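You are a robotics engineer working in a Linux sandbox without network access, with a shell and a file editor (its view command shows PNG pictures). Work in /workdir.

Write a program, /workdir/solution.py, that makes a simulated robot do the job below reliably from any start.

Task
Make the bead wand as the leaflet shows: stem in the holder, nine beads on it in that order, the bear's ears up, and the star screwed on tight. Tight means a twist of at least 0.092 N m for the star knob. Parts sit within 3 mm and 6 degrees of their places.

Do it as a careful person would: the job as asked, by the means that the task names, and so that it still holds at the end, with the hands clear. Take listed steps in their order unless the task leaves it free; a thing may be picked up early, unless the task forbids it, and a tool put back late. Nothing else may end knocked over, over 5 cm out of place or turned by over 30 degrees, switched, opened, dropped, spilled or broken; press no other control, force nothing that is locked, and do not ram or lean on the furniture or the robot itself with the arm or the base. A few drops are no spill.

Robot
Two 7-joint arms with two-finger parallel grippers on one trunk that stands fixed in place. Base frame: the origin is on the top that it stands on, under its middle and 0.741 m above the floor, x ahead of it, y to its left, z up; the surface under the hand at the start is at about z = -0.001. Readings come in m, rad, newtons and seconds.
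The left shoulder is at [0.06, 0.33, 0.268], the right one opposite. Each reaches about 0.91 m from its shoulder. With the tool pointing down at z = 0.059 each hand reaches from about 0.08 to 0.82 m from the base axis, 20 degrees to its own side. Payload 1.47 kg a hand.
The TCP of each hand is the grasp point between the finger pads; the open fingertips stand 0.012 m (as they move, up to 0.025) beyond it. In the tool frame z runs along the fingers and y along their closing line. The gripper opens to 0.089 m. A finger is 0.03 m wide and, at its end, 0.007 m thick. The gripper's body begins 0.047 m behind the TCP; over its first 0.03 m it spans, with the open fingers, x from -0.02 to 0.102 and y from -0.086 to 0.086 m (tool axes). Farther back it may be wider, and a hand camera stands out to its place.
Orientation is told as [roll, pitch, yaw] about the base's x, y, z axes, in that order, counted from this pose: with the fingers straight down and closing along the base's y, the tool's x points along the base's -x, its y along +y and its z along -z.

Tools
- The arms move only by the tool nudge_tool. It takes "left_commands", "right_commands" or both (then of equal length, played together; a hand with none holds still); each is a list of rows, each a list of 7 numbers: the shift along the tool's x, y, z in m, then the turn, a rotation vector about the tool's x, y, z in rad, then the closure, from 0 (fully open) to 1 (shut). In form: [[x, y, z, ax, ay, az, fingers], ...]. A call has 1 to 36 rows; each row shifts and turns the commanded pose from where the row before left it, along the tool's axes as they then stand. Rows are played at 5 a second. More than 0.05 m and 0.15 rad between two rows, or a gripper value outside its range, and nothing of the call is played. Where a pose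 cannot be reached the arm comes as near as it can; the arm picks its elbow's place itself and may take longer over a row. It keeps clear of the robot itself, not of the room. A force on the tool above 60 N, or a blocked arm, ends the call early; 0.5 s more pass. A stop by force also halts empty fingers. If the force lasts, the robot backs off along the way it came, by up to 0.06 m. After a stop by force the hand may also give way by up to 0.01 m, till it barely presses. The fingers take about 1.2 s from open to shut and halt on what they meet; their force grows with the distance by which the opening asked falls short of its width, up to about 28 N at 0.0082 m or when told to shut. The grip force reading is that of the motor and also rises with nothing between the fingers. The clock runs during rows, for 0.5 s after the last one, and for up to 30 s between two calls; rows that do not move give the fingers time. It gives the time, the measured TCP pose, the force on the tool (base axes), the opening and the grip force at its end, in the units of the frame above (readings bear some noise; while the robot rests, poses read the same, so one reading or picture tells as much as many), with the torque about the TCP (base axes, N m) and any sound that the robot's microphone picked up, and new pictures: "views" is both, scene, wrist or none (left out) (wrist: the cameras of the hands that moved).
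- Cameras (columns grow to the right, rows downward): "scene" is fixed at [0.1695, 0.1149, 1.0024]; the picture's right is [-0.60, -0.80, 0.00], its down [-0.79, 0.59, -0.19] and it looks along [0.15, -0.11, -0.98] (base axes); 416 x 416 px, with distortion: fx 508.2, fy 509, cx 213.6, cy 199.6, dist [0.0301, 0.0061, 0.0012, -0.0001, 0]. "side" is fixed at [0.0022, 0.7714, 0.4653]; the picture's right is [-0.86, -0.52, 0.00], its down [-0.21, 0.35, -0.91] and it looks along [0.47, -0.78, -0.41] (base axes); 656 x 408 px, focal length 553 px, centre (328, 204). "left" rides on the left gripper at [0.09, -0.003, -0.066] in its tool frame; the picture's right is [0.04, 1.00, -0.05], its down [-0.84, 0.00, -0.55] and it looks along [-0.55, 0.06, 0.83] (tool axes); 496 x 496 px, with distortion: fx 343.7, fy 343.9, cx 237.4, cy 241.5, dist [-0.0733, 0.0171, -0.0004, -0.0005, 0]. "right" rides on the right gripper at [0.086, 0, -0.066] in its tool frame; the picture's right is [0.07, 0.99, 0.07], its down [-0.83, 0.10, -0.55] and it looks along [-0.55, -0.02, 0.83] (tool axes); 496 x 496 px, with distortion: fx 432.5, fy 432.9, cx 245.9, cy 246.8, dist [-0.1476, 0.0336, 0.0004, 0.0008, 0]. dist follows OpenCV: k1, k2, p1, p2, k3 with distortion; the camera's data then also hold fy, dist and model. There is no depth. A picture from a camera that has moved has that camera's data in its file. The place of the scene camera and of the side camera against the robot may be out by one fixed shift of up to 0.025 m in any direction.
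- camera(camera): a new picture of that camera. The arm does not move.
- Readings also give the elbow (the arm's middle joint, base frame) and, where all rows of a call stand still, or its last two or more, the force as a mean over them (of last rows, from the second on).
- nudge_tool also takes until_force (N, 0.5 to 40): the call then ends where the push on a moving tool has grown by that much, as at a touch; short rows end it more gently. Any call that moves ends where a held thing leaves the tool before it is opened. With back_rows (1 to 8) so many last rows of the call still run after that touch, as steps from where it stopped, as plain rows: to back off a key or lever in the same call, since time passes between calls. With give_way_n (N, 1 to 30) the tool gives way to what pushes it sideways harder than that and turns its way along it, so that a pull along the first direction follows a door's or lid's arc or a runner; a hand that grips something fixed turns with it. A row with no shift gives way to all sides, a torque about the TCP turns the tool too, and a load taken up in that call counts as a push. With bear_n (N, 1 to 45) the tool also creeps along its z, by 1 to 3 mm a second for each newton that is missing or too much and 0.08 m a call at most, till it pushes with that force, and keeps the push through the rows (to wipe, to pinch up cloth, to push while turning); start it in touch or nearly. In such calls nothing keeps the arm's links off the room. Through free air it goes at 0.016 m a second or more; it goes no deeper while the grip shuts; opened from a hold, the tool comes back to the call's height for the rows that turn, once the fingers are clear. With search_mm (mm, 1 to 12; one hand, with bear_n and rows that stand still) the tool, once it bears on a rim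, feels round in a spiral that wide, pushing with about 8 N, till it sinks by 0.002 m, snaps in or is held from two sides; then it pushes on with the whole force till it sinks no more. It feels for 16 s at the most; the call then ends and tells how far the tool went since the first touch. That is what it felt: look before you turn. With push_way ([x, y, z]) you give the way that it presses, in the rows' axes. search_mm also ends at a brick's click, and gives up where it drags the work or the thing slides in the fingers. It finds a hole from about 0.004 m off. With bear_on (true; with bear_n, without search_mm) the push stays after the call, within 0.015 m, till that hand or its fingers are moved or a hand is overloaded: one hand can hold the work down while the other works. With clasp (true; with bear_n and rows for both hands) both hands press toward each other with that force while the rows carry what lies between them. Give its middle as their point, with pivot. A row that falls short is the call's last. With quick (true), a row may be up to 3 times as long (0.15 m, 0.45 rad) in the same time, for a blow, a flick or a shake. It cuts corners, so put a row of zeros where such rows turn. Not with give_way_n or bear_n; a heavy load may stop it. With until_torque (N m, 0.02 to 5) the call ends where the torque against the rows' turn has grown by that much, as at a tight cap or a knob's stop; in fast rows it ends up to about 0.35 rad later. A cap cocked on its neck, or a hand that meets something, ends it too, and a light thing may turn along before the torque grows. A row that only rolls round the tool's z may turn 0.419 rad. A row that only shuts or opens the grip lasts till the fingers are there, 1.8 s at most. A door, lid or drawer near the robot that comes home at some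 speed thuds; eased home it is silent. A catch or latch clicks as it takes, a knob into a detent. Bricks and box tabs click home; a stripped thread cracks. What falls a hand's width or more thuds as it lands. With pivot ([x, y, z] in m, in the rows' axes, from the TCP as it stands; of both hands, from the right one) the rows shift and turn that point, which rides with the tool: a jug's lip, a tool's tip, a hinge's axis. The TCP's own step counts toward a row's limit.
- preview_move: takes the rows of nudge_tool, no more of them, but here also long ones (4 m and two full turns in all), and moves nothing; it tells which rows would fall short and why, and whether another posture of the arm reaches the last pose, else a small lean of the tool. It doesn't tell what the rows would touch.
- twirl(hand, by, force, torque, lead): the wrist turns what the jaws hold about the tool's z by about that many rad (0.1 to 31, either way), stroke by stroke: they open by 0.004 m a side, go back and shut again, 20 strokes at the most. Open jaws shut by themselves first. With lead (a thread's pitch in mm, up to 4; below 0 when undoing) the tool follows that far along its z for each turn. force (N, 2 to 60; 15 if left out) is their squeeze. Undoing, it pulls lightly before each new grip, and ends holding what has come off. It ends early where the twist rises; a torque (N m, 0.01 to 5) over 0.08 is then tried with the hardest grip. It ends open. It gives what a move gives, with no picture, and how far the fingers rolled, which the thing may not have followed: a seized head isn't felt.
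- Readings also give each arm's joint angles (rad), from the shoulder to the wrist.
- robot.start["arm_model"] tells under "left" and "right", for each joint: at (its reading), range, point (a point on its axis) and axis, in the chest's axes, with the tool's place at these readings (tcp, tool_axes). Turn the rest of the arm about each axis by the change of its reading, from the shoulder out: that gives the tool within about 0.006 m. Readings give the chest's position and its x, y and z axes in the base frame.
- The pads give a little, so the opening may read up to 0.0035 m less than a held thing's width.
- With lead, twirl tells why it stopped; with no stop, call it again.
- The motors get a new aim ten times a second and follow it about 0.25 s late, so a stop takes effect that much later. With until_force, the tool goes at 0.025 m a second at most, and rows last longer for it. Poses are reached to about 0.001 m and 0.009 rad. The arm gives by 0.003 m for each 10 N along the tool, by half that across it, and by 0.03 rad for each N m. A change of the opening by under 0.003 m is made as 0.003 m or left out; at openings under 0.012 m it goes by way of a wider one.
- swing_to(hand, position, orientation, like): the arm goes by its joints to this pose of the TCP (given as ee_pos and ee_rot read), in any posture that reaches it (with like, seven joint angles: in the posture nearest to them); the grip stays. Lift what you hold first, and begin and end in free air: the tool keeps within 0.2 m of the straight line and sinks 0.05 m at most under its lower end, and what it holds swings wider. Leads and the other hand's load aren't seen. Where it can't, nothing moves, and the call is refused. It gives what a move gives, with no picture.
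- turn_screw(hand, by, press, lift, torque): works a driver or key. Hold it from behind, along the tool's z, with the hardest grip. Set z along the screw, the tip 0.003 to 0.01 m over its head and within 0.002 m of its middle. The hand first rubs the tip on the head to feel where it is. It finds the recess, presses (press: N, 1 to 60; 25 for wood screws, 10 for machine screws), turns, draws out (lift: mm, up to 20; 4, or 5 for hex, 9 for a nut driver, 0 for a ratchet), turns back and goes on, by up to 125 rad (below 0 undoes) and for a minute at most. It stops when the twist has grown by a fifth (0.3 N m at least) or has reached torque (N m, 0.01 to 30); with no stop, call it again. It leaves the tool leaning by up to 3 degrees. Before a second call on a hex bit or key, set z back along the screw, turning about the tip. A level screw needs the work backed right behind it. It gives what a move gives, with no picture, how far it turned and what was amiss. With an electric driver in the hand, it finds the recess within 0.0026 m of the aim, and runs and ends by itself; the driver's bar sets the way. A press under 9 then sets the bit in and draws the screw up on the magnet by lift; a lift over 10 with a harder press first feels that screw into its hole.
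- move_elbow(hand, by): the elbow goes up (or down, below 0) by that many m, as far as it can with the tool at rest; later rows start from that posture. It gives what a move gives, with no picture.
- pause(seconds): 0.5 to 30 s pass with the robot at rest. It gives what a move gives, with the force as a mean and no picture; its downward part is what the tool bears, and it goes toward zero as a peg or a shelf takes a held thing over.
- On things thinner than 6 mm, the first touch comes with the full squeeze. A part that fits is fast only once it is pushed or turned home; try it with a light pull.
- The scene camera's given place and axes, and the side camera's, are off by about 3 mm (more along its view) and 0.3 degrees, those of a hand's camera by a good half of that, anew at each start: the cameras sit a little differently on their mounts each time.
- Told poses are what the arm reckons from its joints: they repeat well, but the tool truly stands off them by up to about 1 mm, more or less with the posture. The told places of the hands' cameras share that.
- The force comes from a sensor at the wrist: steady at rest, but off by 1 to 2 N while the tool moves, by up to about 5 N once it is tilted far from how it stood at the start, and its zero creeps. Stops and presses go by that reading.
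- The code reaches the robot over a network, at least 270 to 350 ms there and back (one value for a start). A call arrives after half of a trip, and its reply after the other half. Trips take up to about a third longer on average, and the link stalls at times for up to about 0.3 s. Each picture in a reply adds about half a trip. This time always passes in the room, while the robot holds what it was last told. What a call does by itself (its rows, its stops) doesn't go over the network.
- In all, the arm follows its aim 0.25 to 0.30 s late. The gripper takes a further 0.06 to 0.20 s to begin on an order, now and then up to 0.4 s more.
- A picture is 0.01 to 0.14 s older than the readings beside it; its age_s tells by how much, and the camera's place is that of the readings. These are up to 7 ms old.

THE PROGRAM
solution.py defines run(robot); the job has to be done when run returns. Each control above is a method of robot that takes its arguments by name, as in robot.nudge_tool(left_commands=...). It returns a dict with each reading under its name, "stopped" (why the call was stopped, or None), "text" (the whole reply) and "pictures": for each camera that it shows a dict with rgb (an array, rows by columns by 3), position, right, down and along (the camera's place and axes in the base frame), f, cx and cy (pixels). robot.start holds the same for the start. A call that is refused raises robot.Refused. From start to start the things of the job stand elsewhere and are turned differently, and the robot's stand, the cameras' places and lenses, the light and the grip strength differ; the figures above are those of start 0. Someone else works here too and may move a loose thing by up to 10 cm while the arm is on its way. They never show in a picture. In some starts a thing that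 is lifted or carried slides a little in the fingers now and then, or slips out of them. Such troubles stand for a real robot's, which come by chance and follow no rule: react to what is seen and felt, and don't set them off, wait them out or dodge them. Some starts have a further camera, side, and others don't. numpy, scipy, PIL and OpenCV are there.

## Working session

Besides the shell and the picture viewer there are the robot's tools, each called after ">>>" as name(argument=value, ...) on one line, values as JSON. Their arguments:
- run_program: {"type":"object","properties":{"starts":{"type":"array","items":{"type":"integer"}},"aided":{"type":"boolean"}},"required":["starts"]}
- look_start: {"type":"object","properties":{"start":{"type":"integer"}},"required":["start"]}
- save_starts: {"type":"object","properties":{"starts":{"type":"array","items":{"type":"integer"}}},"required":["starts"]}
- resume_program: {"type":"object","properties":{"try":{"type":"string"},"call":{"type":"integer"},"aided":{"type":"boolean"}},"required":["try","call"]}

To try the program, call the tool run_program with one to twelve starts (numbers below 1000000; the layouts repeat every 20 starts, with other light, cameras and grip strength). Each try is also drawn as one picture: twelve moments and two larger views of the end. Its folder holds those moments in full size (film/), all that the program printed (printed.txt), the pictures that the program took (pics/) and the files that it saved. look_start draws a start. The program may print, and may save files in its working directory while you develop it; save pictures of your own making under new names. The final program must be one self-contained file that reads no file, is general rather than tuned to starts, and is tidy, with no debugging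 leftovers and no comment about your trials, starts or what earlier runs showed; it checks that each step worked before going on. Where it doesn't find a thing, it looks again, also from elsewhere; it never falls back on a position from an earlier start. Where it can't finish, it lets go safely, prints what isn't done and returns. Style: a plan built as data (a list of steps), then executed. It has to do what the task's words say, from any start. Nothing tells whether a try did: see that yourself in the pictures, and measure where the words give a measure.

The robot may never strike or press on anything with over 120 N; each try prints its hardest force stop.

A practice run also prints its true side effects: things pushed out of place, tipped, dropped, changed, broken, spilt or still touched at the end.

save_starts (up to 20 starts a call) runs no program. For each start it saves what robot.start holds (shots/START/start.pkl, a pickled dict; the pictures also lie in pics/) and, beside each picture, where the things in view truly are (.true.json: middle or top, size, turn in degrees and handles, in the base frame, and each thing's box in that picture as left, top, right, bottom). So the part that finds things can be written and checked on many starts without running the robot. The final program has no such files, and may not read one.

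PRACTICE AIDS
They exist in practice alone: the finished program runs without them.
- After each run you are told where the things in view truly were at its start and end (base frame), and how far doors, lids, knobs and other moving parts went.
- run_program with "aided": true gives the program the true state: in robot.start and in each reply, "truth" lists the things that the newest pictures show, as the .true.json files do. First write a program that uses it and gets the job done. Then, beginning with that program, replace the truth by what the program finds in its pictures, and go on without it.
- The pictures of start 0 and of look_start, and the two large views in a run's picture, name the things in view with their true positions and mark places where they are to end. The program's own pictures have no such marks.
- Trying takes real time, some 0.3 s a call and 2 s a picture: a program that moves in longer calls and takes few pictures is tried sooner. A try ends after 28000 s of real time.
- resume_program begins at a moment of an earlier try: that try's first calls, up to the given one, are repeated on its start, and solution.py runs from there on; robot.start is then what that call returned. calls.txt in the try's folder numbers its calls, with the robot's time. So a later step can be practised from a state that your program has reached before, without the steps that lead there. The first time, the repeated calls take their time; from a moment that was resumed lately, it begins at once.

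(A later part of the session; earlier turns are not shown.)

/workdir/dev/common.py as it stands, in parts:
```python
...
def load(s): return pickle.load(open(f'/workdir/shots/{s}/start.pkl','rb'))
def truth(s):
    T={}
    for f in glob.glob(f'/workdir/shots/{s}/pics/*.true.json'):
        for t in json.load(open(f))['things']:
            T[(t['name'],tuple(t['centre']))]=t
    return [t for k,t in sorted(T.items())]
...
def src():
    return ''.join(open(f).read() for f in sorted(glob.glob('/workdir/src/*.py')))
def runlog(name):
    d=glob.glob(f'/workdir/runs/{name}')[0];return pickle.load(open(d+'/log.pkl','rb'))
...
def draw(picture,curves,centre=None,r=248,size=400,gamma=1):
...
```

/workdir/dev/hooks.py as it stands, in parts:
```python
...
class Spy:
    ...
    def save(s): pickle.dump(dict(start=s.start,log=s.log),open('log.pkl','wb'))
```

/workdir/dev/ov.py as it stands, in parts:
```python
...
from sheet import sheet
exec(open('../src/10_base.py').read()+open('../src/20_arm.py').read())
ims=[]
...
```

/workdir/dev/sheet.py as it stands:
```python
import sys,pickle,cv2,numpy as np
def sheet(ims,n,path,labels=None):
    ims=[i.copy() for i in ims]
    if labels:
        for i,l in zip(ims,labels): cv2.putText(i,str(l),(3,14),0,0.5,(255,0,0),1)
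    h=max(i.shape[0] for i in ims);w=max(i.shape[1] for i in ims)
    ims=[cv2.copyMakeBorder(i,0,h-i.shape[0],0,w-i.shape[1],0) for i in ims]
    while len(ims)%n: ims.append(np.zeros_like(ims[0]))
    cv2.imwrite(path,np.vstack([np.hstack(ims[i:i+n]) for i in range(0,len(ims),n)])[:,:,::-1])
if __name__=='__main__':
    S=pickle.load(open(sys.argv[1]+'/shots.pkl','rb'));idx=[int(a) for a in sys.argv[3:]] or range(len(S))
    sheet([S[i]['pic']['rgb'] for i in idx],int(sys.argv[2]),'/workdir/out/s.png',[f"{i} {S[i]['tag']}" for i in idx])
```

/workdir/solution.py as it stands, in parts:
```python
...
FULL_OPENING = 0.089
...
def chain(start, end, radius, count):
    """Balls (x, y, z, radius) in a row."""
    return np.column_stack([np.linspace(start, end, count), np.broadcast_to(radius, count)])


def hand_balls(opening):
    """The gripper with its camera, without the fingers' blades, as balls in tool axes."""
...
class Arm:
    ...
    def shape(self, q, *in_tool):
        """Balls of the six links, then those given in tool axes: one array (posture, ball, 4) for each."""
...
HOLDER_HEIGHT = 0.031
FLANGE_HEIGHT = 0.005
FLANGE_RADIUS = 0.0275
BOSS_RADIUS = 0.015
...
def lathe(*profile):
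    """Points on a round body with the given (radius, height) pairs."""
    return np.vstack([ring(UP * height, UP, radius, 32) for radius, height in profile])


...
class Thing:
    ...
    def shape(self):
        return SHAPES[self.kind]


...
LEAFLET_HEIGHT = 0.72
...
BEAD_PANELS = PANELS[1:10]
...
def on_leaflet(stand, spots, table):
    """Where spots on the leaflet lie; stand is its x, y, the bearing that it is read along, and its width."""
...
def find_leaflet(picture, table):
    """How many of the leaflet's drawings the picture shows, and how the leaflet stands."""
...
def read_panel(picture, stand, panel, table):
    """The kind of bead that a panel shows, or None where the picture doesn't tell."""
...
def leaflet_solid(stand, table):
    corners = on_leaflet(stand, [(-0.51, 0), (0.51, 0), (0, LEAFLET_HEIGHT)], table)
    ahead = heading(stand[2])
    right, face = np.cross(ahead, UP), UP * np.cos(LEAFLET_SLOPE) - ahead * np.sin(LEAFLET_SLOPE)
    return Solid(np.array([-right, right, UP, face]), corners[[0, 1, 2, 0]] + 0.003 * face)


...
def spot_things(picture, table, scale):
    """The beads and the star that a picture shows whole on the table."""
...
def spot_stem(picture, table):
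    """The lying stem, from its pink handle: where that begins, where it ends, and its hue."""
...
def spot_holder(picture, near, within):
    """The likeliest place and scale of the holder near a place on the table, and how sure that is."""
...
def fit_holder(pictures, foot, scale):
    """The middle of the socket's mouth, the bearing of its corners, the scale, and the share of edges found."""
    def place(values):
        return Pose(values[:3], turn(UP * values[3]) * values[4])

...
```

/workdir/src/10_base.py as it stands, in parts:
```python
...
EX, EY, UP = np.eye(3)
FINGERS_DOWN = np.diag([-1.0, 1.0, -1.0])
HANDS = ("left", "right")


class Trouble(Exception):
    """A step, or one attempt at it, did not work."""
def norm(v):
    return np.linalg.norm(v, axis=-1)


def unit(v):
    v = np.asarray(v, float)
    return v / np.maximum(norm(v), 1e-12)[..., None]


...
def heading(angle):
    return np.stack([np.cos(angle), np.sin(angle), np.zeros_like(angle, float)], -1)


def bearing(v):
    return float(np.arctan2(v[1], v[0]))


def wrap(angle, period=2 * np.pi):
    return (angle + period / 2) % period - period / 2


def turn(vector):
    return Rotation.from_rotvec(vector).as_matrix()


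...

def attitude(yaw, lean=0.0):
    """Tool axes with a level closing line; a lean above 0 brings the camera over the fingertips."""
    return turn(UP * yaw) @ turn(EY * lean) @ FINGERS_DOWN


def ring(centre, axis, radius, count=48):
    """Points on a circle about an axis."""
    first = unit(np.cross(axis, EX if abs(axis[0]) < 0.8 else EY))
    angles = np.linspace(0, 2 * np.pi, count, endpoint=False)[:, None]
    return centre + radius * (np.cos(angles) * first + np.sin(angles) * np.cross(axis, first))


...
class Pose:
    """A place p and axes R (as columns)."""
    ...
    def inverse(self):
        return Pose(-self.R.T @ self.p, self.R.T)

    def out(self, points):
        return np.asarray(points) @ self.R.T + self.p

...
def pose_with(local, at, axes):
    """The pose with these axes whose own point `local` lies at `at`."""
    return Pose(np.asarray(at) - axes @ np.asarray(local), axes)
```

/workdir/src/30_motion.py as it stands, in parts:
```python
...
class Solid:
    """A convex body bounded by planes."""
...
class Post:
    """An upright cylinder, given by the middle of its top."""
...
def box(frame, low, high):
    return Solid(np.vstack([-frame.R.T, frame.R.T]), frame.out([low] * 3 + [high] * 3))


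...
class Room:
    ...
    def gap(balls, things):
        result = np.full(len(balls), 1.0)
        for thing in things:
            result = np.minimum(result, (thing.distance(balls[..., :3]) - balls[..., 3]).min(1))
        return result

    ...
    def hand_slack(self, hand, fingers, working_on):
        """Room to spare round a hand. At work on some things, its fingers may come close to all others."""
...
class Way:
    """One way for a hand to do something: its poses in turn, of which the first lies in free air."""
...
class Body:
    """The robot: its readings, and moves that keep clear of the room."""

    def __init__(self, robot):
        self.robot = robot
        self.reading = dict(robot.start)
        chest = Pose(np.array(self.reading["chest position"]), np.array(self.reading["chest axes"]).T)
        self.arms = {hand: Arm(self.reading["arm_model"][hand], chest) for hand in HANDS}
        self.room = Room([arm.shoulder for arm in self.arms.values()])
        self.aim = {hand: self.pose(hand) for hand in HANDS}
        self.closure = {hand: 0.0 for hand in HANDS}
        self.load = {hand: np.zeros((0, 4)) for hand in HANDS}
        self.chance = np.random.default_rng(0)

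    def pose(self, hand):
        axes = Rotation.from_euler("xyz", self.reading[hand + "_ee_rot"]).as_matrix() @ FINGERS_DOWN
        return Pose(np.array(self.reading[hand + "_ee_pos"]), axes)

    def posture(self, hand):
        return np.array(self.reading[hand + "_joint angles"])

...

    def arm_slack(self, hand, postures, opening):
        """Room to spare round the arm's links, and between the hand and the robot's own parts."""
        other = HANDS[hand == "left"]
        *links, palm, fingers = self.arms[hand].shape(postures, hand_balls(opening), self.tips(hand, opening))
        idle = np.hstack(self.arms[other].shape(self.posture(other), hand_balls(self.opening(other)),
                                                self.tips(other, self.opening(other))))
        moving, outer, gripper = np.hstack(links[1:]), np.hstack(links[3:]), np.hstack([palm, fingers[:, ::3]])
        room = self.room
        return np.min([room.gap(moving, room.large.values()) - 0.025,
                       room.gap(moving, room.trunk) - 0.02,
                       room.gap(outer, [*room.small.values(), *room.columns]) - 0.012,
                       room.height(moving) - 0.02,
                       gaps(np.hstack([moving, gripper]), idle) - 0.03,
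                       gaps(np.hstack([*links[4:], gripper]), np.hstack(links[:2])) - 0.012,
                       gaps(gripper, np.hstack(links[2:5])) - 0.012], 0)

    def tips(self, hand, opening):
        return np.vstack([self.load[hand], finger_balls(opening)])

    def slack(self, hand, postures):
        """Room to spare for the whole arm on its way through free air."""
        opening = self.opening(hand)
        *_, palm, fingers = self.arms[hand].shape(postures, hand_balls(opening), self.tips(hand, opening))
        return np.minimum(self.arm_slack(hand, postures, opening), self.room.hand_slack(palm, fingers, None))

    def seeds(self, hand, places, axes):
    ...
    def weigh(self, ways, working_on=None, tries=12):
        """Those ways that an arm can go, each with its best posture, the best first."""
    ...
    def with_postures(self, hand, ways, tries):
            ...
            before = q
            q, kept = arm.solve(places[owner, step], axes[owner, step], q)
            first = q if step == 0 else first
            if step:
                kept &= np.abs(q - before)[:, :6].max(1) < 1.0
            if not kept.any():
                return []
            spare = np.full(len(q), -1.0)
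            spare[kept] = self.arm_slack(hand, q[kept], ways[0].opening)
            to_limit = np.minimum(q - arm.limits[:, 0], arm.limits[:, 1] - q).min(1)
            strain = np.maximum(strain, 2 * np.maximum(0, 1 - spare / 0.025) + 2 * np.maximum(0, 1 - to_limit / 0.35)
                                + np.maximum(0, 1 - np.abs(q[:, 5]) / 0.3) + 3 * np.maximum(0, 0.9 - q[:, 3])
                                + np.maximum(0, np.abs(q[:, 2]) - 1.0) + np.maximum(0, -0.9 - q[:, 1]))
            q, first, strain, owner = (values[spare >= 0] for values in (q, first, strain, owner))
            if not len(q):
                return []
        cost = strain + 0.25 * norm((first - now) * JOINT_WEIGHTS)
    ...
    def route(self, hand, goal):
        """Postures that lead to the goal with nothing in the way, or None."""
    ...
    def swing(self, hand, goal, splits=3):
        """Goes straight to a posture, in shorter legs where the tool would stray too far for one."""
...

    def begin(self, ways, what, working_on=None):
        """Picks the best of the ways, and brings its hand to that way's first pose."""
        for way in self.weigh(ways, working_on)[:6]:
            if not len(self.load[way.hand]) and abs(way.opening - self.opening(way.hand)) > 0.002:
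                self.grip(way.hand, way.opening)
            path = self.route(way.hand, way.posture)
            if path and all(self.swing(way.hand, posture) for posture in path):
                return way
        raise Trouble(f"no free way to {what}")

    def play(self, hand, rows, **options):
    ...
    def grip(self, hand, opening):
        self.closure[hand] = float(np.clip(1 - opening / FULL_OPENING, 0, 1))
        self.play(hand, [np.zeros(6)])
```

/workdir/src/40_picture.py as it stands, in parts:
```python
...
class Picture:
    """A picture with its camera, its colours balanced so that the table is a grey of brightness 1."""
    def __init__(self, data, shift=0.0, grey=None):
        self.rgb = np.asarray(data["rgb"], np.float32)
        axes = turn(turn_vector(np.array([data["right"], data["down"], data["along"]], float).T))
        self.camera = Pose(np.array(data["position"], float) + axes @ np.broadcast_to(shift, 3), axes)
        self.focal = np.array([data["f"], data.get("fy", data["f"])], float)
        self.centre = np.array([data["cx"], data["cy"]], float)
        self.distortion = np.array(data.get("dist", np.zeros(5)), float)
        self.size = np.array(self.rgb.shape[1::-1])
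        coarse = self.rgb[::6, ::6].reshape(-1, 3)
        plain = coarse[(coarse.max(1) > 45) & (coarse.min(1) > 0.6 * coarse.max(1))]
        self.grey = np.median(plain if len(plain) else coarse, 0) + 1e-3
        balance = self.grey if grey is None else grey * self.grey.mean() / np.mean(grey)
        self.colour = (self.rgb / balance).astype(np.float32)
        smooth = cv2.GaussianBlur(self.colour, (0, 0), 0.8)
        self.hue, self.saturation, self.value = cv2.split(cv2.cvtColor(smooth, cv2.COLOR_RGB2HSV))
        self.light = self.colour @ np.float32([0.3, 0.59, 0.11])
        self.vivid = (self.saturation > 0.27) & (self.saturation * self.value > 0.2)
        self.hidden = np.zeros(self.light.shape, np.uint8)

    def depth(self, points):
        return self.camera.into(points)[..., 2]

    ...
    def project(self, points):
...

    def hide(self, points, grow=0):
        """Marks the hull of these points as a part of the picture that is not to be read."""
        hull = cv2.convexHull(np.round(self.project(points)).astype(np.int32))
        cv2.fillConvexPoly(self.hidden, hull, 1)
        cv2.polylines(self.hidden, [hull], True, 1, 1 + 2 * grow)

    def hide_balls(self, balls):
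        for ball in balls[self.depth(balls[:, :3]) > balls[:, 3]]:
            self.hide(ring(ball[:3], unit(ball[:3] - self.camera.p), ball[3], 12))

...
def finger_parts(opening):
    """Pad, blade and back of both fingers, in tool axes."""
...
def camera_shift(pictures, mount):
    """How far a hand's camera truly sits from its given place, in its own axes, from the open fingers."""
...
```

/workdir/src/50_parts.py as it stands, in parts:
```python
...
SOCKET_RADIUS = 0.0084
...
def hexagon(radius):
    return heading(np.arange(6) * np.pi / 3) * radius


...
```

View /workdir/out/s.png

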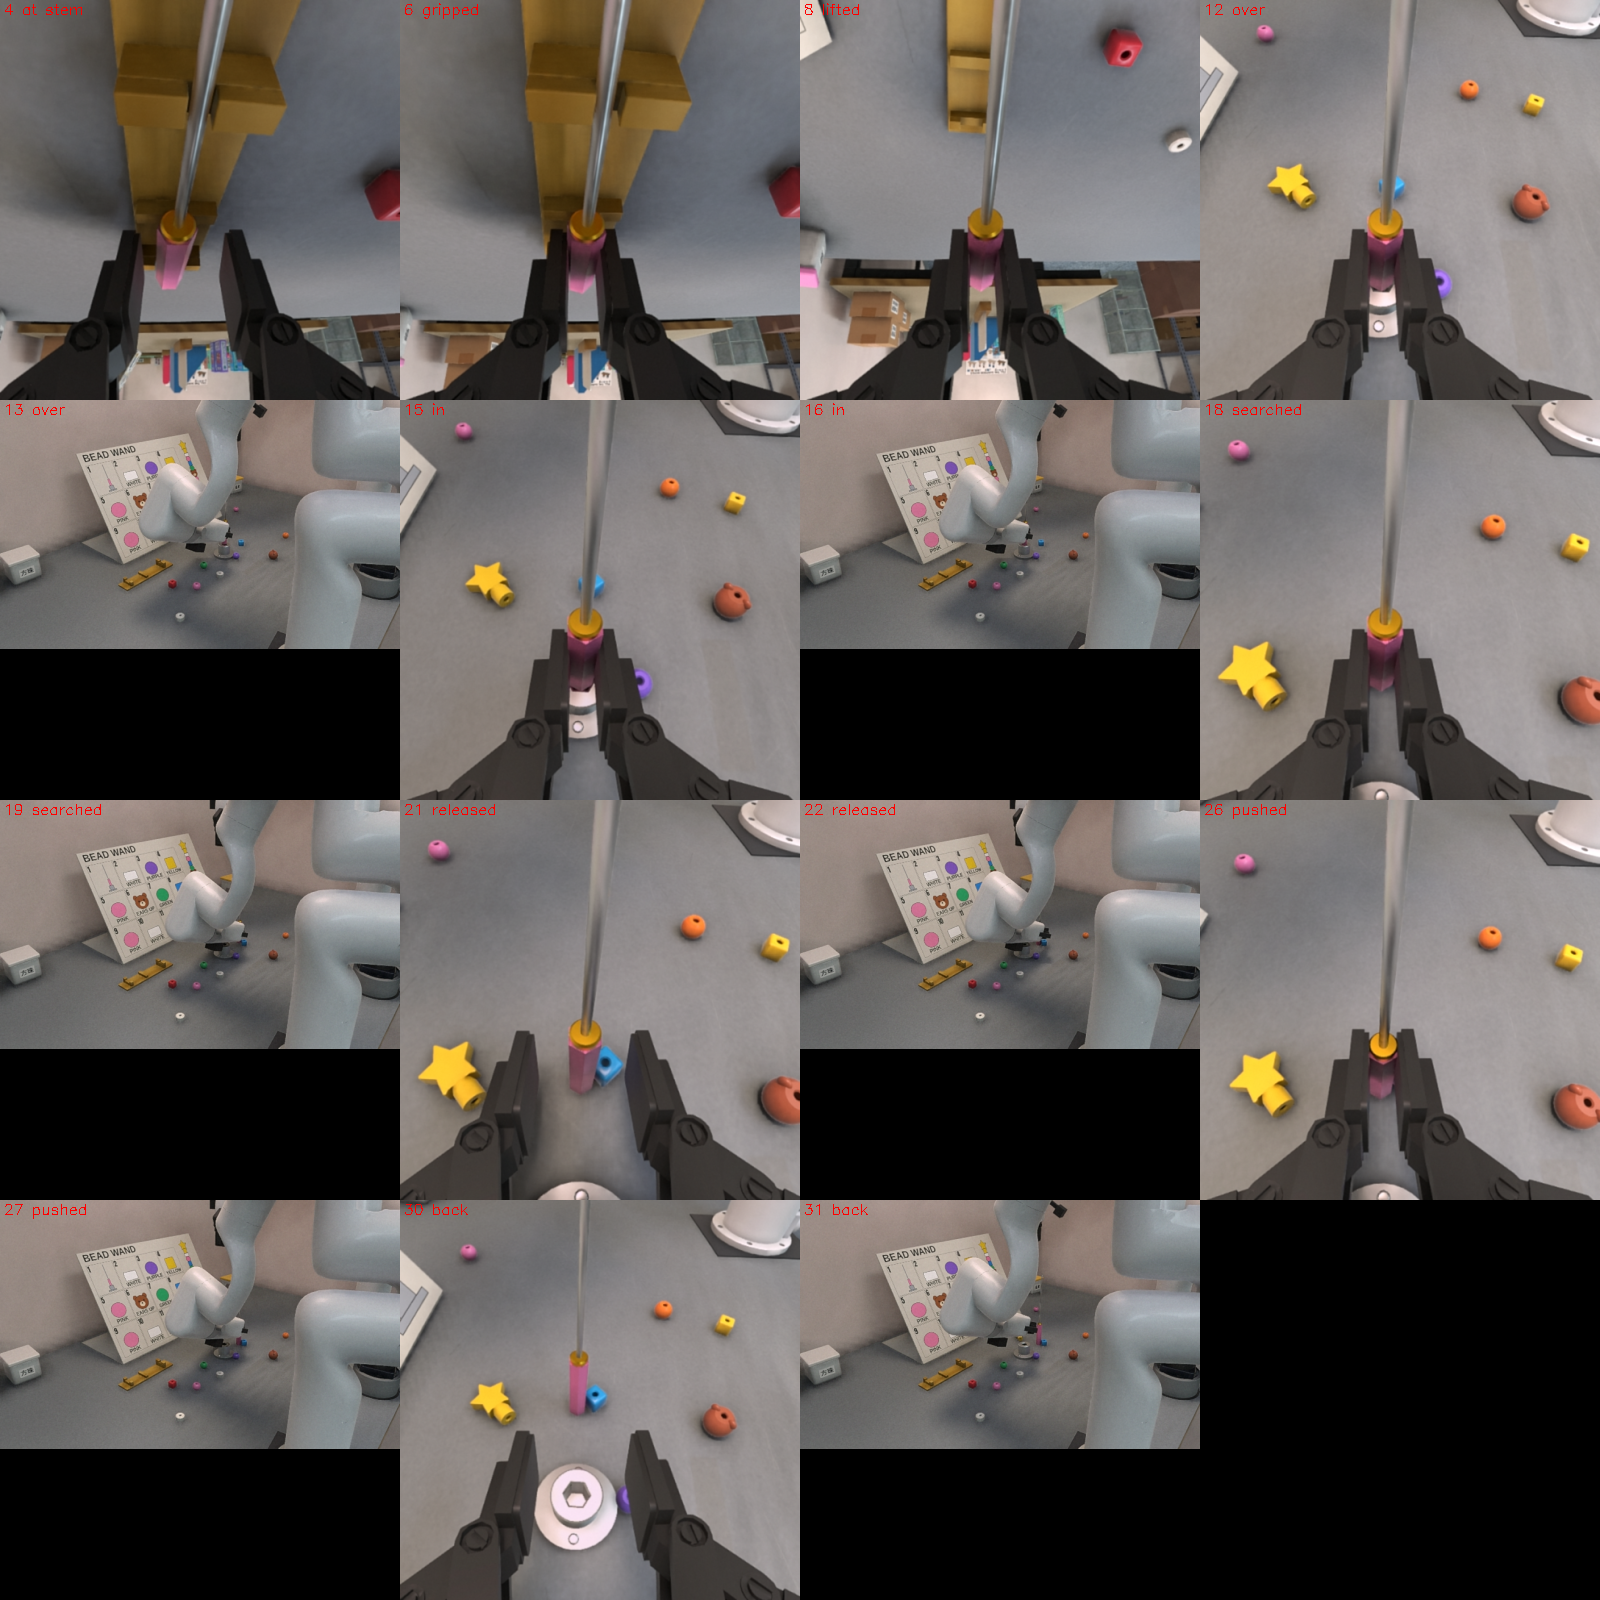

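```bash
cd /workdir && python - <<'EOF'
import re
p='src/10_base.py';s=open(p).read()
s=s.replace('''def attitude(yaw''','''def turn_onto(first, second):
    """The shortest turn that takes one direction into another."""
    across = np.cross(first, second)
    return turn(unit(across + 1e-10 * EX) * np.arctan2(norm(across), first @ second))


def slanted(angle, slant):
    """The direction that leans from the vertical by `slant`, toward a bearing."""
    return UP * np.cos(slant) + heading(angle) * np.sin(slant)


def bearings(count):
    return np.arange(count) * 2 * np.pi / count


def attitude(yaw''')
s=s.replace('''    angles = np.linspace(0, 2 * np.pi, count, endpoint=False)[:, None]''','''    angles = bearings(count)[:, None]''')
s=s.replace('''HANDS = ("left", "right")
''','''HANDS = ("left", "right")
OTHER = {"left": "right", "right": "left"}
''')
open(p,'w').write(s)

p='src/30_motion.py';s=open(p).read()
s=s.replace('''        self.chance = np.random.default_rng(0)
''','''        self.rest = {hand: self.posture(hand) for hand in HANDS}
        self.chance = np.random.default_rng(0)
''')
s=s.replace('''    """The robot: its readings, and moves that keep clear of the room."""''','''    """The robot: its readings, and moves that keep clear of the room. One arm rests while the other works."""''')
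s=s.replace('''    def arm_slack(self, hand, postures, opening):
        """Room to spare round the arm's links, and between the hand and the robot's own parts."""
        other = HANDS[hand == "left"]
        *links, palm, fingers = self.arms[hand].shape(postures, hand_balls(opening), self.tips(hand, opening))
        idle = np.hstack(self.arms[other].shape(self.posture(other), hand_balls(self.opening(other)),
                                                self.tips(other, self.opening(other))))
''','''    def shape(self, hand, postures, opening):
        return self.arms[hand].shape(postures, hand_balls(opening), self.tips(hand, opening))

    def arm_slack(self, hand, postures, opening, other_posture):
        """Room to spare round the arm's links, and between the hand and the robot's own parts."""
        *links, palm, fingers = self.shape(hand, postures, opening)
        idle = np.hstack(self.shape(OTHER[hand], other_posture, self.opening(OTHER[hand])))
''')
s=s.replace('''        *_, palm, fingers = self.arms[hand].shape(postures, hand_balls(opening), self.tips(hand, opening))
        return np.minimum(self.arm_slack(hand, postures, opening), self.room.hand_slack(palm, fingers, None))
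''','''        *_, palm, fingers = self.shape(hand, postures, opening)
        return np.minimum(self.arm_slack(hand, postures, opening, self.posture(OTHER[hand])),
                          self.room.hand_slack(palm, fingers, None))
''')
s=s.replace("self.arm_slack(hand, q[kept], ways[0].opening)","self.arm_slack(hand, q[kept], ways[0].opening, self.rest[OTHER[hand]])")
s=s.replace('''    def begin(self, ways, what, working_on=None):
        """Picks the best of the ways, and brings its hand to that way's first pose."""
        for way in self.weigh(ways, working_on)[:6]:
            if not len(self.load[way.hand]) and abs(way.opening - self.opening(way.hand)) > 0.002:
                self.grip(way.hand, way.opening)
            path = self.route(way.hand, way.posture)
            if path and all(self.swing(way.hand, posture) for posture in path):
                return way
        raise Trouble(f"no free way to {what}")
''','''    def travel(self, hand, goal):
        path = self.route(hand, goal)
        return bool(path) and all(self.swing(hand, posture) for posture in path)

    def choose_rests(self):
        for hand, arm in self.arms.items():
            places = [arm.shoulder + (ahead, 0, up) for ahead in (0.2, 0.26) for up in (0.08, 0.14)]
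            ways = [Way(hand, [Pose(place, attitude(0))], FULL_OPENING, 10 * place[0]) for place in places]
            self.rest[hand] = next((way.posture for way in self.weigh(ways, tries=24)), self.rest[hand])

    def park(self, hand):
        if np.abs(self.posture(hand) - self.rest[hand]).max() > 0.1 and not self.travel(hand, self.rest[hand]):
            raise Trouble(f"no free way for the {hand} arm to its resting place")

    def begin(self, ways, what, working_on=None):
        """Picks the best of the ways, and brings its hand to that way's first pose."""
        for way in self.weigh(ways, working_on)[:6]:
            self.park(OTHER[way.hand])
            if not len(self.load[way.hand]) and abs(way.opening - self.opening(way.hand)) > 0.002:
                self.grip(way.hand, way.opening)
            if self.travel(way.hand, way.posture):
                return way
        raise Trouble(f"no free way to {what}")
''')
open(p,'w').write(s)

p='src/40_picture.py';s=open(p).read()
s=s.replace('''        self.hidden = np.zeros(self.light.shape, np.uint8)
''','''        self.hidden = np.zeros(self.light.shape, np.uint8)
        self.tool = None
''')
s=s.replace('''    def hide(self, points, grow=0):
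        """Marks the hull of these points as a part of the picture that is not to be read."""
        hull = cv2.convexHull(np.round(self.project(points)).astype(np.int32))
        cv2.fillConvexPoly(self.hidden, hull, 1)
        cv2.polylines(self.hidden, [hull], True, 1, 1 + 2 * grow)
''','''    def cover(self, points, grow=0):
        """The pixels that the hull of these points covers."""
        mask, points = np.zeros_like(self.hidden), points[self.depth(points) > 0.005]
        if len(points):
            hull = cv2.convexHull(np.round(self.project(points)).astype(np.int32))
            cv2.fillConvexPoly(mask, hull, 1)
            cv2.polylines(mask, [hull], True, 1, 1 + 2 * grow)
        return mask

    def hide(self, points, grow=0):
        """Marks the hull of these points as a part of the picture that is not to be read."""
        self.hidden |= self.cover(points, grow)
''')
open(p,'w').write(s)
EOF
cat > src/60_bench.py <<'EOF'
# ------------------------------------------------------------------------------------------------
# The bench. Its axes: x away from the robot and y to the left, from the foot of the holder.
# ------------------------------------------------------------------------------------------------

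SIGHT = unit((0, -0.15, 1))
HOLDER_TO_LEAFLET = 0.16
BACK_WALL = 0.37
SIDE_WALL = -0.585
REST = ((-0.002, -0.0155, -0.018), (0.135, 0.0155, 0.003))
SURVEY = [(-0.08, 0.0), (-0.02, 0.26), (-0.2, 0.08), (-0.14, -0.22), (0.06, -0.3)]
WIDER_SURVEY = [(0.1, 0.0), (0.12, 0.36), (-0.14, 0.4), (-0.25, -0.1), (-0.1, -0.42), (0.2, -0.38)]


class Bench:
    """What is known of the things on the bench, and the looks by which it is learnt."""

    def __init__(self, body):
        self.body, self.room = body, body.room
        self.first_pictures = body.robot.start["pictures"]
        self.mounts = {hand: body.arms[hand].tool.inverse() @ Picture(self.first_pictures[hand]).camera
                       for hand in HANDS}
        self.samples = {hand: [self.first_pictures[hand]] for hand in HANDS}
        self.shifts = {hand: np.zeros(3) for hand in HANDS}
        self.greys = dict.fromkeys(HANDS)
        self.scale = 1.1
        self.leaflet = self.frame = self.socket = self.rest = self.stem = None
        self.things = []

    def shoot(self, hand):
        """A picture from a hand, with the robot's own parts marked as hidden."""
        body, opening = self.body, self.body.opening(hand)
        data = body.robot.camera(camera=hand)["pictures"][hand]
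        if opening > FULL_OPENING - 0.001 and len(self.samples[hand]) < 6:
            self.samples[hand].append(data)
            self.greys[hand] = np.median([unit(Picture(sample).grey) for sample in self.samples[hand][1:]], 0)
            shift, found = camera_shift(self.samples[hand], self.mounts[hand])
            if found > 0.5:
                self.shifts[hand] = shift
        picture = Picture(data, self.shifts[hand], self.greys[hand])
        picture.tool = picture.camera @ Pose(-self.shifts[hand], np.eye(3)) @ self.mounts[hand].inverse()
        for part in finger_parts(opening):
            picture.hide(picture.tool.out(part), 1)
        knuckles = hand_balls(opening)[-6:]
        picture.hide_balls(np.column_stack([picture.tool.out(knuckles[:, :3]), 0.8 * knuckles[:, 3]]))
        other = OTHER[hand]
        picture.hide_balls(np.hstack(body.shape(other, body.posture(other), body.opening(other)))[0])
        return picture

    def look(self, target, distance, directions, hands=HANDS):
        """Takes a picture of a place from one of these directions, the earlier ones preferred."""
        ways = []
        for rank, toward in enumerate(directions):
            line = chain(target + 0.03 * toward, target + distance * toward, 0.012, 12)[None]
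            if self.room.gap(line, [*self.room.large.values(), *self.room.trunk, *self.room.columns])[0] < 0:
                continue
            for hand, yaw in itertools.product(hands, bearings(12)):
                mount = self.mounts[hand]
                axes = turn_onto(attitude(yaw) @ mount.R @ SIGHT, -toward) @ attitude(yaw)
                ways.append(Way(hand, [pose_with(mount.out(SIGHT * distance), target, axes)], FULL_OPENING,
                                rank / len(directions) + 2 * (1 + axes[2, 2])))
        return self.shoot(self.body.begin(ways, "a place to look from").hand)

    def overlook(self, target, distance=0.36, hands=HANDS):
        directions = [UP, *(slanted(angle, slant) for slant in (0.25, 0.5) for angle in bearings(6))]
        return self.look(target, distance, directions, hands)

    def look_twice(self, target, distance, hands=HANDS):
        """Two pictures of a place from well different directions."""
        directions = [slanted(angle, 0.45) for angle in bearings(8) + self.body.chance.uniform(0, 2 * np.pi)]
        first = self.look(target, distance, directions, hands)
        apart = {index: toward @ unit(first.camera.p - target) for index, toward in enumerate(directions)}
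        return first, self.look(target, distance, [directions[i] for i in sorted(apart, key=apart.get)[:5]], hands)

    def place_bench(self, foot, yaw):
        self.frame = Pose(foot, turn(UP * yaw))
        self.room.table = foot[2]
        ahead, left, _ = self.frame.R.T
        self.room.large["back wall"] = Solid(np.array([-ahead]), self.frame.out([EX * BACK_WALL]))
        self.room.large["side wall"] = Solid(np.array([left]), self.frame.out([EY * SIDE_WALL]))
        self.room.large["tubs"] = box(self.frame, (BACK_WALL - 0.14, -1, -1), (1, 1, 0.075))
        self.room.large["leaflet"] = leaflet_solid(self.leaflet, foot[2])

    def place_leaflet(self, stand):
        self.leaflet = stand
        self.place_bench(np.r_[stand[:2], -0.005] - HOLDER_TO_LEAFLET * heading(stand[2]), stand[2])

    def read_leaflet(self):
        """The kinds of the nine beads, from the lowest up."""
        marks, stand = max((find_leaflet(Picture(data), -0.005) for data in self.first_pictures.values()),
                           key=lambda found: found[0])
        if marks >= 6:
            self.place_leaflet(stand)
            self.body.choose_rests()
        votes = [[] for _ in BEAD_PANELS]
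        for aside, slant in ((0, 0.8), (0.3, 0.7), (-0.3, 0.7), (0.5, 0.9), (-0.5, 0.9), (0, 0.5)):
            if self.leaflet is None:
                target, yaw = heading(aside) * 0.55 + UP * 0.2, aside
            else:
                target, yaw = on_leaflet(self.leaflet, BEAD_PANELS.mean(0), self.room.table), self.leaflet[2] - aside
            picture = self.look(target, 0.42, [slanted(yaw + np.pi + off, slant) for off in (0, -0.3, 0.3)])
            marks, stand = find_leaflet(picture, -0.005)
            if marks < 7:
                continue
            self.place_leaflet(stand)
            for seen, panel in zip(votes, BEAD_PANELS):
                seen += filter(None, [read_panel(picture, stand, panel, self.room.table)])
            order = [max(seen, key=seen.count, default=None) for seen in votes]
            if all(seen.count(kind) > max(1, len(seen) / 2) for seen, kind in zip(votes, order)):
                self.body.choose_rests()
                return order
        raise Trouble("the leaflet can't be read")

    def find_holder(self):
        """Measures the socket, and from it the table's height and the kit's scale."""
        for spot in ((0, 0, 0), (-0.03, 0.1, 0), (-0.03, -0.1, 0)):
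            near = self.frame.out(spot)
            sure, foot, scale = spot_holder(self.masked(self.overlook(near, 0.32)), near, 0.09)
            if sure < 0.35:
                continue
            mouth, corners, scale, found = fit_holder(self.look_twice(foot + UP * 0.03, 0.2), foot, scale)
            if found > 0.5:
                self.socket, self.scale = Pose(mouth, turn(UP * corners)), scale
                self.place_bench(mouth - UP * HOLDER_HEIGHT * scale,
                                 self.leaflet[2] + wrap(corners - self.leaflet[2], np.pi / 3))
                self.room.small["holder"] = Post(mouth, BOSS_RADIUS * scale)
                self.room.small["flange"] = Post(self.frame.p + UP * FLANGE_HEIGHT * scale, FLANGE_RADIUS * scale)
                return
        raise Trouble("the holder isn't to be seen")

    def masked(self, picture):
        """Hides what could be taken for a bead: the leaflet, the robot's stand, the holder and what is in it."""
        spots = list(itertools.product(np.linspace(-0.52, 0.52, 9), np.linspace(0, LEAFLET_HEIGHT + 0.02, 9)))
        picture.hide(on_leaflet(self.leaflet, spots, self.room.table))
        if self.socket:
            picture.hide(self.frame.out(self.scale * lathe((BOSS_RADIUS, 0), (BOSS_RADIUS, HOLDER_HEIGHT))), 1)
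        return picture

    def take_in(self, picture):
        """Brings the list of things up to date from a picture, and gives those that it shows."""
        self.masked(picture)
        self.stem = spot_stem(picture, self.room.table) or self.stem
        seen = spot_things(picture, self.room.table, self.scale)
        return seen

    def survey(self, spots):
        for spot in spots:
            try:
                self.take_in(self.overlook(self.frame.out((*spot, 0))))
            except Trouble:
                continue


EOF
cat > dev/ex5.py <<'EOF'
def run(robot):
    robot=Spy(robot)
    try:
        b=Body(robot);B=Bench(b)
        robot.tag='leaf';print(B.read_leaflet(),B.leaflet)
        robot.tag='holder';B.find_holder();print(B.socket.p,np.degrees(bearing(B.frame.R[:,0])),B.scale,b.room.table)
        robot.tag='survey';B.survey(SURVEY);print(B.stem,B.shifts)
        robot.tag='stem';B.look_twice(B.stem[1],.2)
    except Trouble as e: print('TROUBLE',e)
    finally: robot.save()
EOF
cat src/*.py dev/hooks.py dev/ex5.py > solution.py
```

```text
(no output)
```

>>> run_program(starts=[0,1,2,6], aided=true)

```text
start 0: the program ran to its end; ended at 51 s after 26 calls; force stops 0; side effects: none; picture: runs/007_start0/film.png
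truly, at the start (base frame, m): wand stem middle [0.48, 0.205, 0.016], turned -5.0 degrees; white ring bead middle [0.322, 0.332, 0.004], turned 7.0 degrees; purple round bead middle [0.332, 0.049, 0.006], turned -154.0 degrees; yellow cube bead middle [0.195, -0.117, 0.006], turned 55.0 degrees; pink round bead middle [0.349, 0.225, 0.006], turned 83.0 degrees; bear head bead middle [0.247, -0.003, 0.009], turned -62.0 degrees; green round bead middle [0.383, 0.135, 0.006], turned 154.0 degrees; blue cube bead middle [0.353, -0.028, 0.006], turned -56.0 degrees; pink round bead middle [0.48, -0.261, 0.006], turned 77.0 degrees; white ring bead middle [0.328, 0.15, 0.004], turned -42.0 degrees; star knob middle [0.43, -0.037, 0.005], turned 38.0 degrees; wand leaflet middle [0.629, 0.007, 0.134], turned -99.0 degrees; red cube bead middle [0.402, 0.246, 0.006], turned -98.0 degrees; orange round bead middle [0.258, -0.142, 0.006], turned -139.0 degrees; yellow lidded tub middle [0.595, -0.457, 0.031], turned -106.0 degrees
truly, at the end (base frame, m): wand stem middle [0.48, 0.205, 0.016], turned -5.0 degrees; white ring bead middle [0.322, 0.332, 0.004], turned 7.0 degrees; purple round bead middle [0.332, 0.049, 0.006], turned -154.0 degrees; yellow cube bead middle [0.195, -0.117, 0.006], turned 55.0 degrees; pink round bead middle [0.349, 0.225, 0.006], turned 83.0 degrees; bear head bead middle [0.247, -0.003, 0.009], turned -62.0 degrees; green round bead middle [0.383, 0.135, 0.006], turned 154.0 degrees; blue cube bead middle [0.353, -0.028, 0.006], turned -56.0 degrees; pink round bead middle [0.48, -0.261, 0.006], turned 77.0 degrees; white ring bead middle [0.328, 0.15, 0.004], turned -42.0 degrees; star knob middle [0.43, -0.037, 0.005], turned 38.0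 degrees; red cube bead middle [0.402, 0.246, 0.006], turned -98.0 degrees; wand leaflet middle [0.629, 0.007, 0.134], turned -99.0 degrees; white lidded tub middle [0.741, 0.398, 0.031], turned -104.0 degrees; orange round bead middle [0.258, -0.142, 0.006], turned -139.0 degrees
['white', 'purple', 'yellow', 'pink', 'brown', 'green', 'blue', 'pink', 'white'] [ 0.5334  0.02   -0.1583  0.4321]
[0.369  0.0481 0.0332] -10.706806574674781 1.0317507215912332 0.0012552282954335983
(array([0.4957, 0.3076, 0.0183]), array([0.485 , 0.2455, 0.0183]), np.float32(332.9346)) {'left': array([-0.0002, -0.0001,  0.0002]), 'right': array([0., 0., 0.])}
   !! posture differs [0.6518261759941095, -0.013534027243518936, -0.47575609037059524, 2.3575902037709207, 0.049983080295964974, 0.7413200203318212, -2.50957742934612] [0.417, -0.012, -0.246, 2.354, 0.059, 0.745, -2.519]

start 1: the program ran to its end; ended at 51 s after 27 calls; force stops 0; side effects: none; picture: runs/007_start1/film.png
truly, at the start (base frame, m): wand stem middle [0.39, -0.011, 0.007], turned 3.0 degrees; white ring bead middle [0.423, -0.224, -0.005], turned 52.0 degrees; purple round bead middle [0.116, -0.567, -0.002], turned 116.0 degrees; yellow cube bead middle [0.273, -0.233, -0.002], turned -10.0 degrees; pink round bead middle [0.265, -0.27, -0.002], turned 116.0 degrees; bear head bead middle [0.387, -0.159, 0.0], turned -53.0 degrees; green round bead middle [0.377, -0.479, -0.002], turned 47.0 degrees; blue cube bead middle [0.283, -0.041, -0.002], turned -65.0 degrees; pink round bead middle [0.288, 0.066, -0.002], turned -116.0 degrees; white ring bead middle [0.188, -0.181, -0.005], turned -174.0 degrees; star knob middle [0.26, -0.47, -0.004], turned 21.0 degrees; wand leaflet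 middle [0.575, -0.176, 0.129], turned -88.0 degrees; red cube bead middle [0.301, 0.004, -0.002], turned -109.0 degrees; orange round bead middle [0.249, -0.397, -0.002], turned -158.0 degrees; white lidded tub middle [0.615, 0.238, 0.022], turned -82.0 degrees; yellow lidded tub middle [0.637, -0.633, 0.022], turned -52.0 degrees
truly, at the end (base frame, m): wand stem middle [0.39, -0.011, 0.007], turned 3.0 degrees; white ring bead middle [0.423, -0.224, -0.005], turned 52.0 degrees; purple round bead middle [0.116, -0.567, -0.002], turned 116.0 degrees; yellow cube bead middle [0.273, -0.233, -0.002], turned -10.0 degrees; pink round bead middle [0.265, -0.27, -0.002], turned 116.0 degrees; bear head bead middle [0.387, -0.159, 0.0], turned -53.0 degrees; green round bead middle [0.377, -0.479, -0.002], turned 47.0 degrees; blue cube bead middle [0.283, -0.041, -0.002], turned -65.0 degrees; pink round bead middle [0.288, 0.066, -0.002], turned -116.0 degrees; white ring bead middle [0.188, -0.181, -0.005], turned -174.0 degrees; star knob middle [0.26, -0.47, -0.004], turned 21.0 degrees; red cube bead middle [0.301, 0.004, -0.002], turned -109.0 degrees; wand leaflet middle [0.575, -0.176, 0.129], turned -88.0 degrees; orange round bead middle [0.249, -0.397, -0.002], turned -158.0 degrees
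['white', 'purple', 'yellow', 'pink', 'brown', 'green', 'blue', 'pink', 'white'] [ 0.4713 -0.1783  0.032   0.4366]
[ 0.3121 -0.1858  0.0227] 1.4959301353784031 1.0212221459245903 -0.008976869329162359
(array([0.3847, 0.092 , 0.008 ]), array([0.3871, 0.0304, 0.008 ]), np.float32(343.60608)) {'left': array([-0.0005,  0.0009,  0.0026]), 'right': array([ 0.0007, -0.0001,  0.002 ])}

start 2: the program ran to its end; ended at 61 s after 29 calls; force stops 0; side effects: none; picture: runs/007_start2/film.png
truly, at the start (base frame, m): wand stem middle [0.351, 0.206, 0.011], turned 17.0 degrees; white ring bead middle [0.102, 0.243, -0.002], turned -10.0 degrees; purple round bead middle [0.381, -0.093, 0.001], turned 127.0 degrees; yellow cube bead middle [0.299, 0.134, 0.001], turned -156.0 degrees; pink round bead middle [0.402, 0.011, 0.001], turned -20.0 degrees; bear head bead middle [0.416, -0.105, 0.003], turned 44.0 degrees; green round bead middle [0.347, -0.041, 0.001], turned 121.0 degrees; blue cube bead middle [0.173, 0.198, 0.001], turned -3.0 degrees; pink round bead middle [0.246, 0.089, 0.001], turned 119.0 degrees; white ring bead middle [0.297, -0.296, -0.002], turned 103.0 degrees; star knob middle [0.533, -0.225, -0.001], turned 105.0 degrees; wand leaflet middle [0.567, 0.083, 0.126], turned -76.0 degrees; red cube bead middle [0.26, 0.201, 0.001], turned -77.0 degrees; orange round bead middle [0.297, -0.2, 0.001], turned -137.0 degrees
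truly, at the end (base frame, m): wand stem middle [0.351, 0.206, 0.011], turned 17.0 degrees; white ring bead middle [0.102, 0.243, -0.002], turned -10.0 degrees; purple round bead middle [0.381, -0.093, 0.001], turned 127.0 degrees; yellow cube bead middle [0.299, 0.134, 0.001], turned -156.0 degrees; pink round bead middle [0.402, 0.011, 0.001], turned -20.0 degrees; bear head bead middle [0.416, -0.105, 0.003], turned 44.0 degrees; green round bead middle [0.347, -0.041, 0.001], turned 121.0 degrees; blue cube bead middle [0.173, 0.198, 0.001], turned -3.0 degrees; pink round bead middle [0.246, 0.089, 0.001], turned 119.0 degrees; white ring bead middle [0.297, -0.296, -0.002], turned 103.0 degrees; star knob middle [0.533, -0.225, -0.001], turned 105.0 degrees; red cube bead middle [0.26, 0.201, 0.001], turned -77.0 degrees; wand leaflet middle [0.567, 0.083, 0.126], turned -76.0 degrees; orange round bead middle [0.297, -0.2, 0.001], turned -137.0 degrees
['white', 'purple', 'yellow', 'pink', 'brown', 'green', 'blue', 'pink', 'white'] [0.4707 0.0594 0.2453 0.4205]
[0.3116 0.0186 0.0252] 14.728843529640509 1.0275972179953254 -0.006684630609873069
(array([0.326 , 0.3063, 0.0103]), array([0.3398, 0.2493, 0.0103]), np.float32(350.18842)) {'left': array([-0.0005,  0.0003, -0.0046]), 'right': array([0.0009, 0.0013, 0.0005])}

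start 6: the program ran to its end; ended at 56 s after 27 calls; force stops 0; side effects: none; picture: runs/007_start6/film.png
truly, at the start (base frame, m): wand stem middle [0.452, 0.09, 0.009], turned -8.0 degrees; white ring bead middle [0.497, 0.199, -0.003], turned -148.0 degrees; purple round bead middle [0.304, -0.129, -0.001], turned 71.0 degrees; yellow cube bead middle [0.263, -0.017, -0.001], turned 167.0 degrees; pink round bead middle [0.428, -0.217, -0.001], turned 67.0 degrees; bear head bead middle [0.457, -0.079, 0.002], turned 52.0 degrees; green round bead middle [0.292, 0.198, -0.001], turned 15.0 degrees; blue cube bead middle [0.176, -0.308, -0.001], turned 105.0 degrees; pink round bead middle [0.282, 0.046, -0.001], turned -12.0 degrees; white ring bead middle [0.369, 0.003, -0.003], turned -92.0 degrees; star knob middle [0.377, -0.139, -0.002], turned 87.0 degrees; wand leaflet middle [0.604, -0.124, 0.126], turned -98.0 degrees; red cube bead middle [0.36, 0.143, -0.001], turned -102.0 degrees; orange round bead middle [0.229, -0.254, -0.001], turned -79.0 degrees; white lidded tub middle [0.71, 0.292, 0.021], turned -87.0 degrees
truly, at the end (base frame, m): wand stem middle [0.452, 0.09, 0.009], turned -8.0 degrees; white ring bead middle [0.497, 0.199, -0.003], turned -148.0 degrees; purple round bead middle [0.304, -0.129, -0.001], turned 71.0 degrees; yellow cube bead middle [0.263, -0.017, -0.001], turned 167.0 degrees; pink round bead middle [0.428, -0.217, -0.001], turned 67.0 degrees; bear head bead middle [0.457, -0.079, 0.002], turned 52.0 degrees; green round bead middle [0.292, 0.198, -0.001], turned 15.0 degrees; blue cube bead middle [0.176, -0.308, -0.001], turned 105.0 degrees; pink round bead middle [0.282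, 0.046, -0.001], turned -12.0 degrees; white ring bead middle [0.369, 0.003, -0.003], turned -92.0 degrees; star knob middle [0.377, -0.139, -0.002], turned 87.0 degrees; red cube bead middle [0.36, 0.143, -0.001], turned -102.0 degrees; wand leaflet middle [0.604, -0.124, 0.126], turned -98.0 degrees; white lidded tub middle [0.71, 0.292, 0.021], turned -87.0 degrees; orange round bead middle [0.229, -0.254, -0.001], turned -79.0 degrees
['white', 'purple', 'yellow', 'pink', 'brown', 'green', 'blue', 'pink', 'white'] [ 0.5042 -0.1097 -0.1366  0.4225]
[ 0.3441 -0.0678  0.0243] -8.544869847165389 1.0495443942654017 -0.008211009341029703
(array([0.4676, 0.1949, 0.0088]), array([0.4573, 0.133 , 0.0088]), np.float32(342.68057)) {'left': array([ 0.0016, -0.0011, -0.0021]), 'right': array([ 0.0002, -0.0007,  0.0002])}
```

```bash
cd /workdir/dev && cat >> common.py <<'EOF'
class Replay:
    """Stands in for the robot: gives logged pictures."""
    def __init__(s,L): s.start=L['start'];s.L=L;s.e=None
    def camera(s,camera): return s.e['reply']
def bench(G,name):
    L=runlog(name);r=Replay(L);b=G['Body'](r);B=G['Bench'](b);out=[]
    for e in L['log']:
        b.reading.update(e['last'])
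        if e['name']=='camera' and e['args']['camera'] in('left','right'):
            r.e=e;P=B.shoot(e['args']['camera']);P.e=e;P.hand=e['args']['camera'];P.tag=e['tag'];P.n=e['n'];out.append(P)
    return B,out
EOF
cat > t3.py <<'EOF'
from common import *
exec(src())
ims=[]
for s in (0,1,2,6):
    B,Ps=bench(globals(),f'007_start{s}');T=truth(s)
    table=[t for t in T if 'ring' in t['name']][0]['foot_top_z'][0]
    sc=[t for t in T if 'stem' in t['name']][0]['size'][2]/.2
    B.place_leaflet(find_leaflet(Ps[0],-.005)[1])
    H=[P for P in Ps if P.tag=='holder']
    sure,foot,scale=spot_holder(B.masked(H[0]),B.frame.p,.09)
    m,c,k,f=fit_holder(H[-2:],foot,scale)
    print(s,len(H),sure,foot,scale,'->',m,np.degrees(c),k,f,'true',table,sc,(m[2]-table)/sc)
    for P in H[-2:]:
        F=Pose(m,turn(UP*c)*k)
        ims.append(draw(P,[P.project(F.out(x)) for x in (ring(0,UP,BOSS_RADIUS-.0005),ring(UP*(FLANGE_HEIGHT-HOLDER_HEIGHT),UP,FLANGE_RADIUS),hexagon(SOCKET_RADIUS))],P.project(m-UP*.015),80))
    for P in Ps[-2:]: ims.append(draw(P,[]))
sheet(ims,4,'/workdir/out/s.png')
EOF
python t3.py
```

```text
0 3 0.9683957706414001 [ 0.3696  0.0474 -0.005 ] 1.02 -> [0.369  0.0481 0.0332] -10.704610122330227 1.0317501175312374 0.8625954198473282 true -0.001 1.0399999999999998 0.03292253302857039
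1 3 0.9991410395434496 [ 0.3114 -0.1864 -0.005 ] 0.96 -> [ 0.3121 -0.1858  0.0227] 1.495809493666301 1.0212221720057448 0.8486956521739131 true -0.01 1.025 0.03188392304776189
2 3 0.9673961107853384 [ 0.3109  0.0176 -0.005 ] 0.96 -> [0.3116 0.0186 0.0252] 14.72887352096316 1.0275971596994042 0.8152985074626866 true -0.007 1.0299999999999998 0.0312338624250772
6 3 0.9929228509775093 [ 0.344  -0.0685 -0.005 ] 1.02 -> [ 0.3441 -0.0678  0.0243] -8.544744600593662 1.0495444809039391 0.7405405405405405 true -0.008 1.045 0.03093289132989576
```

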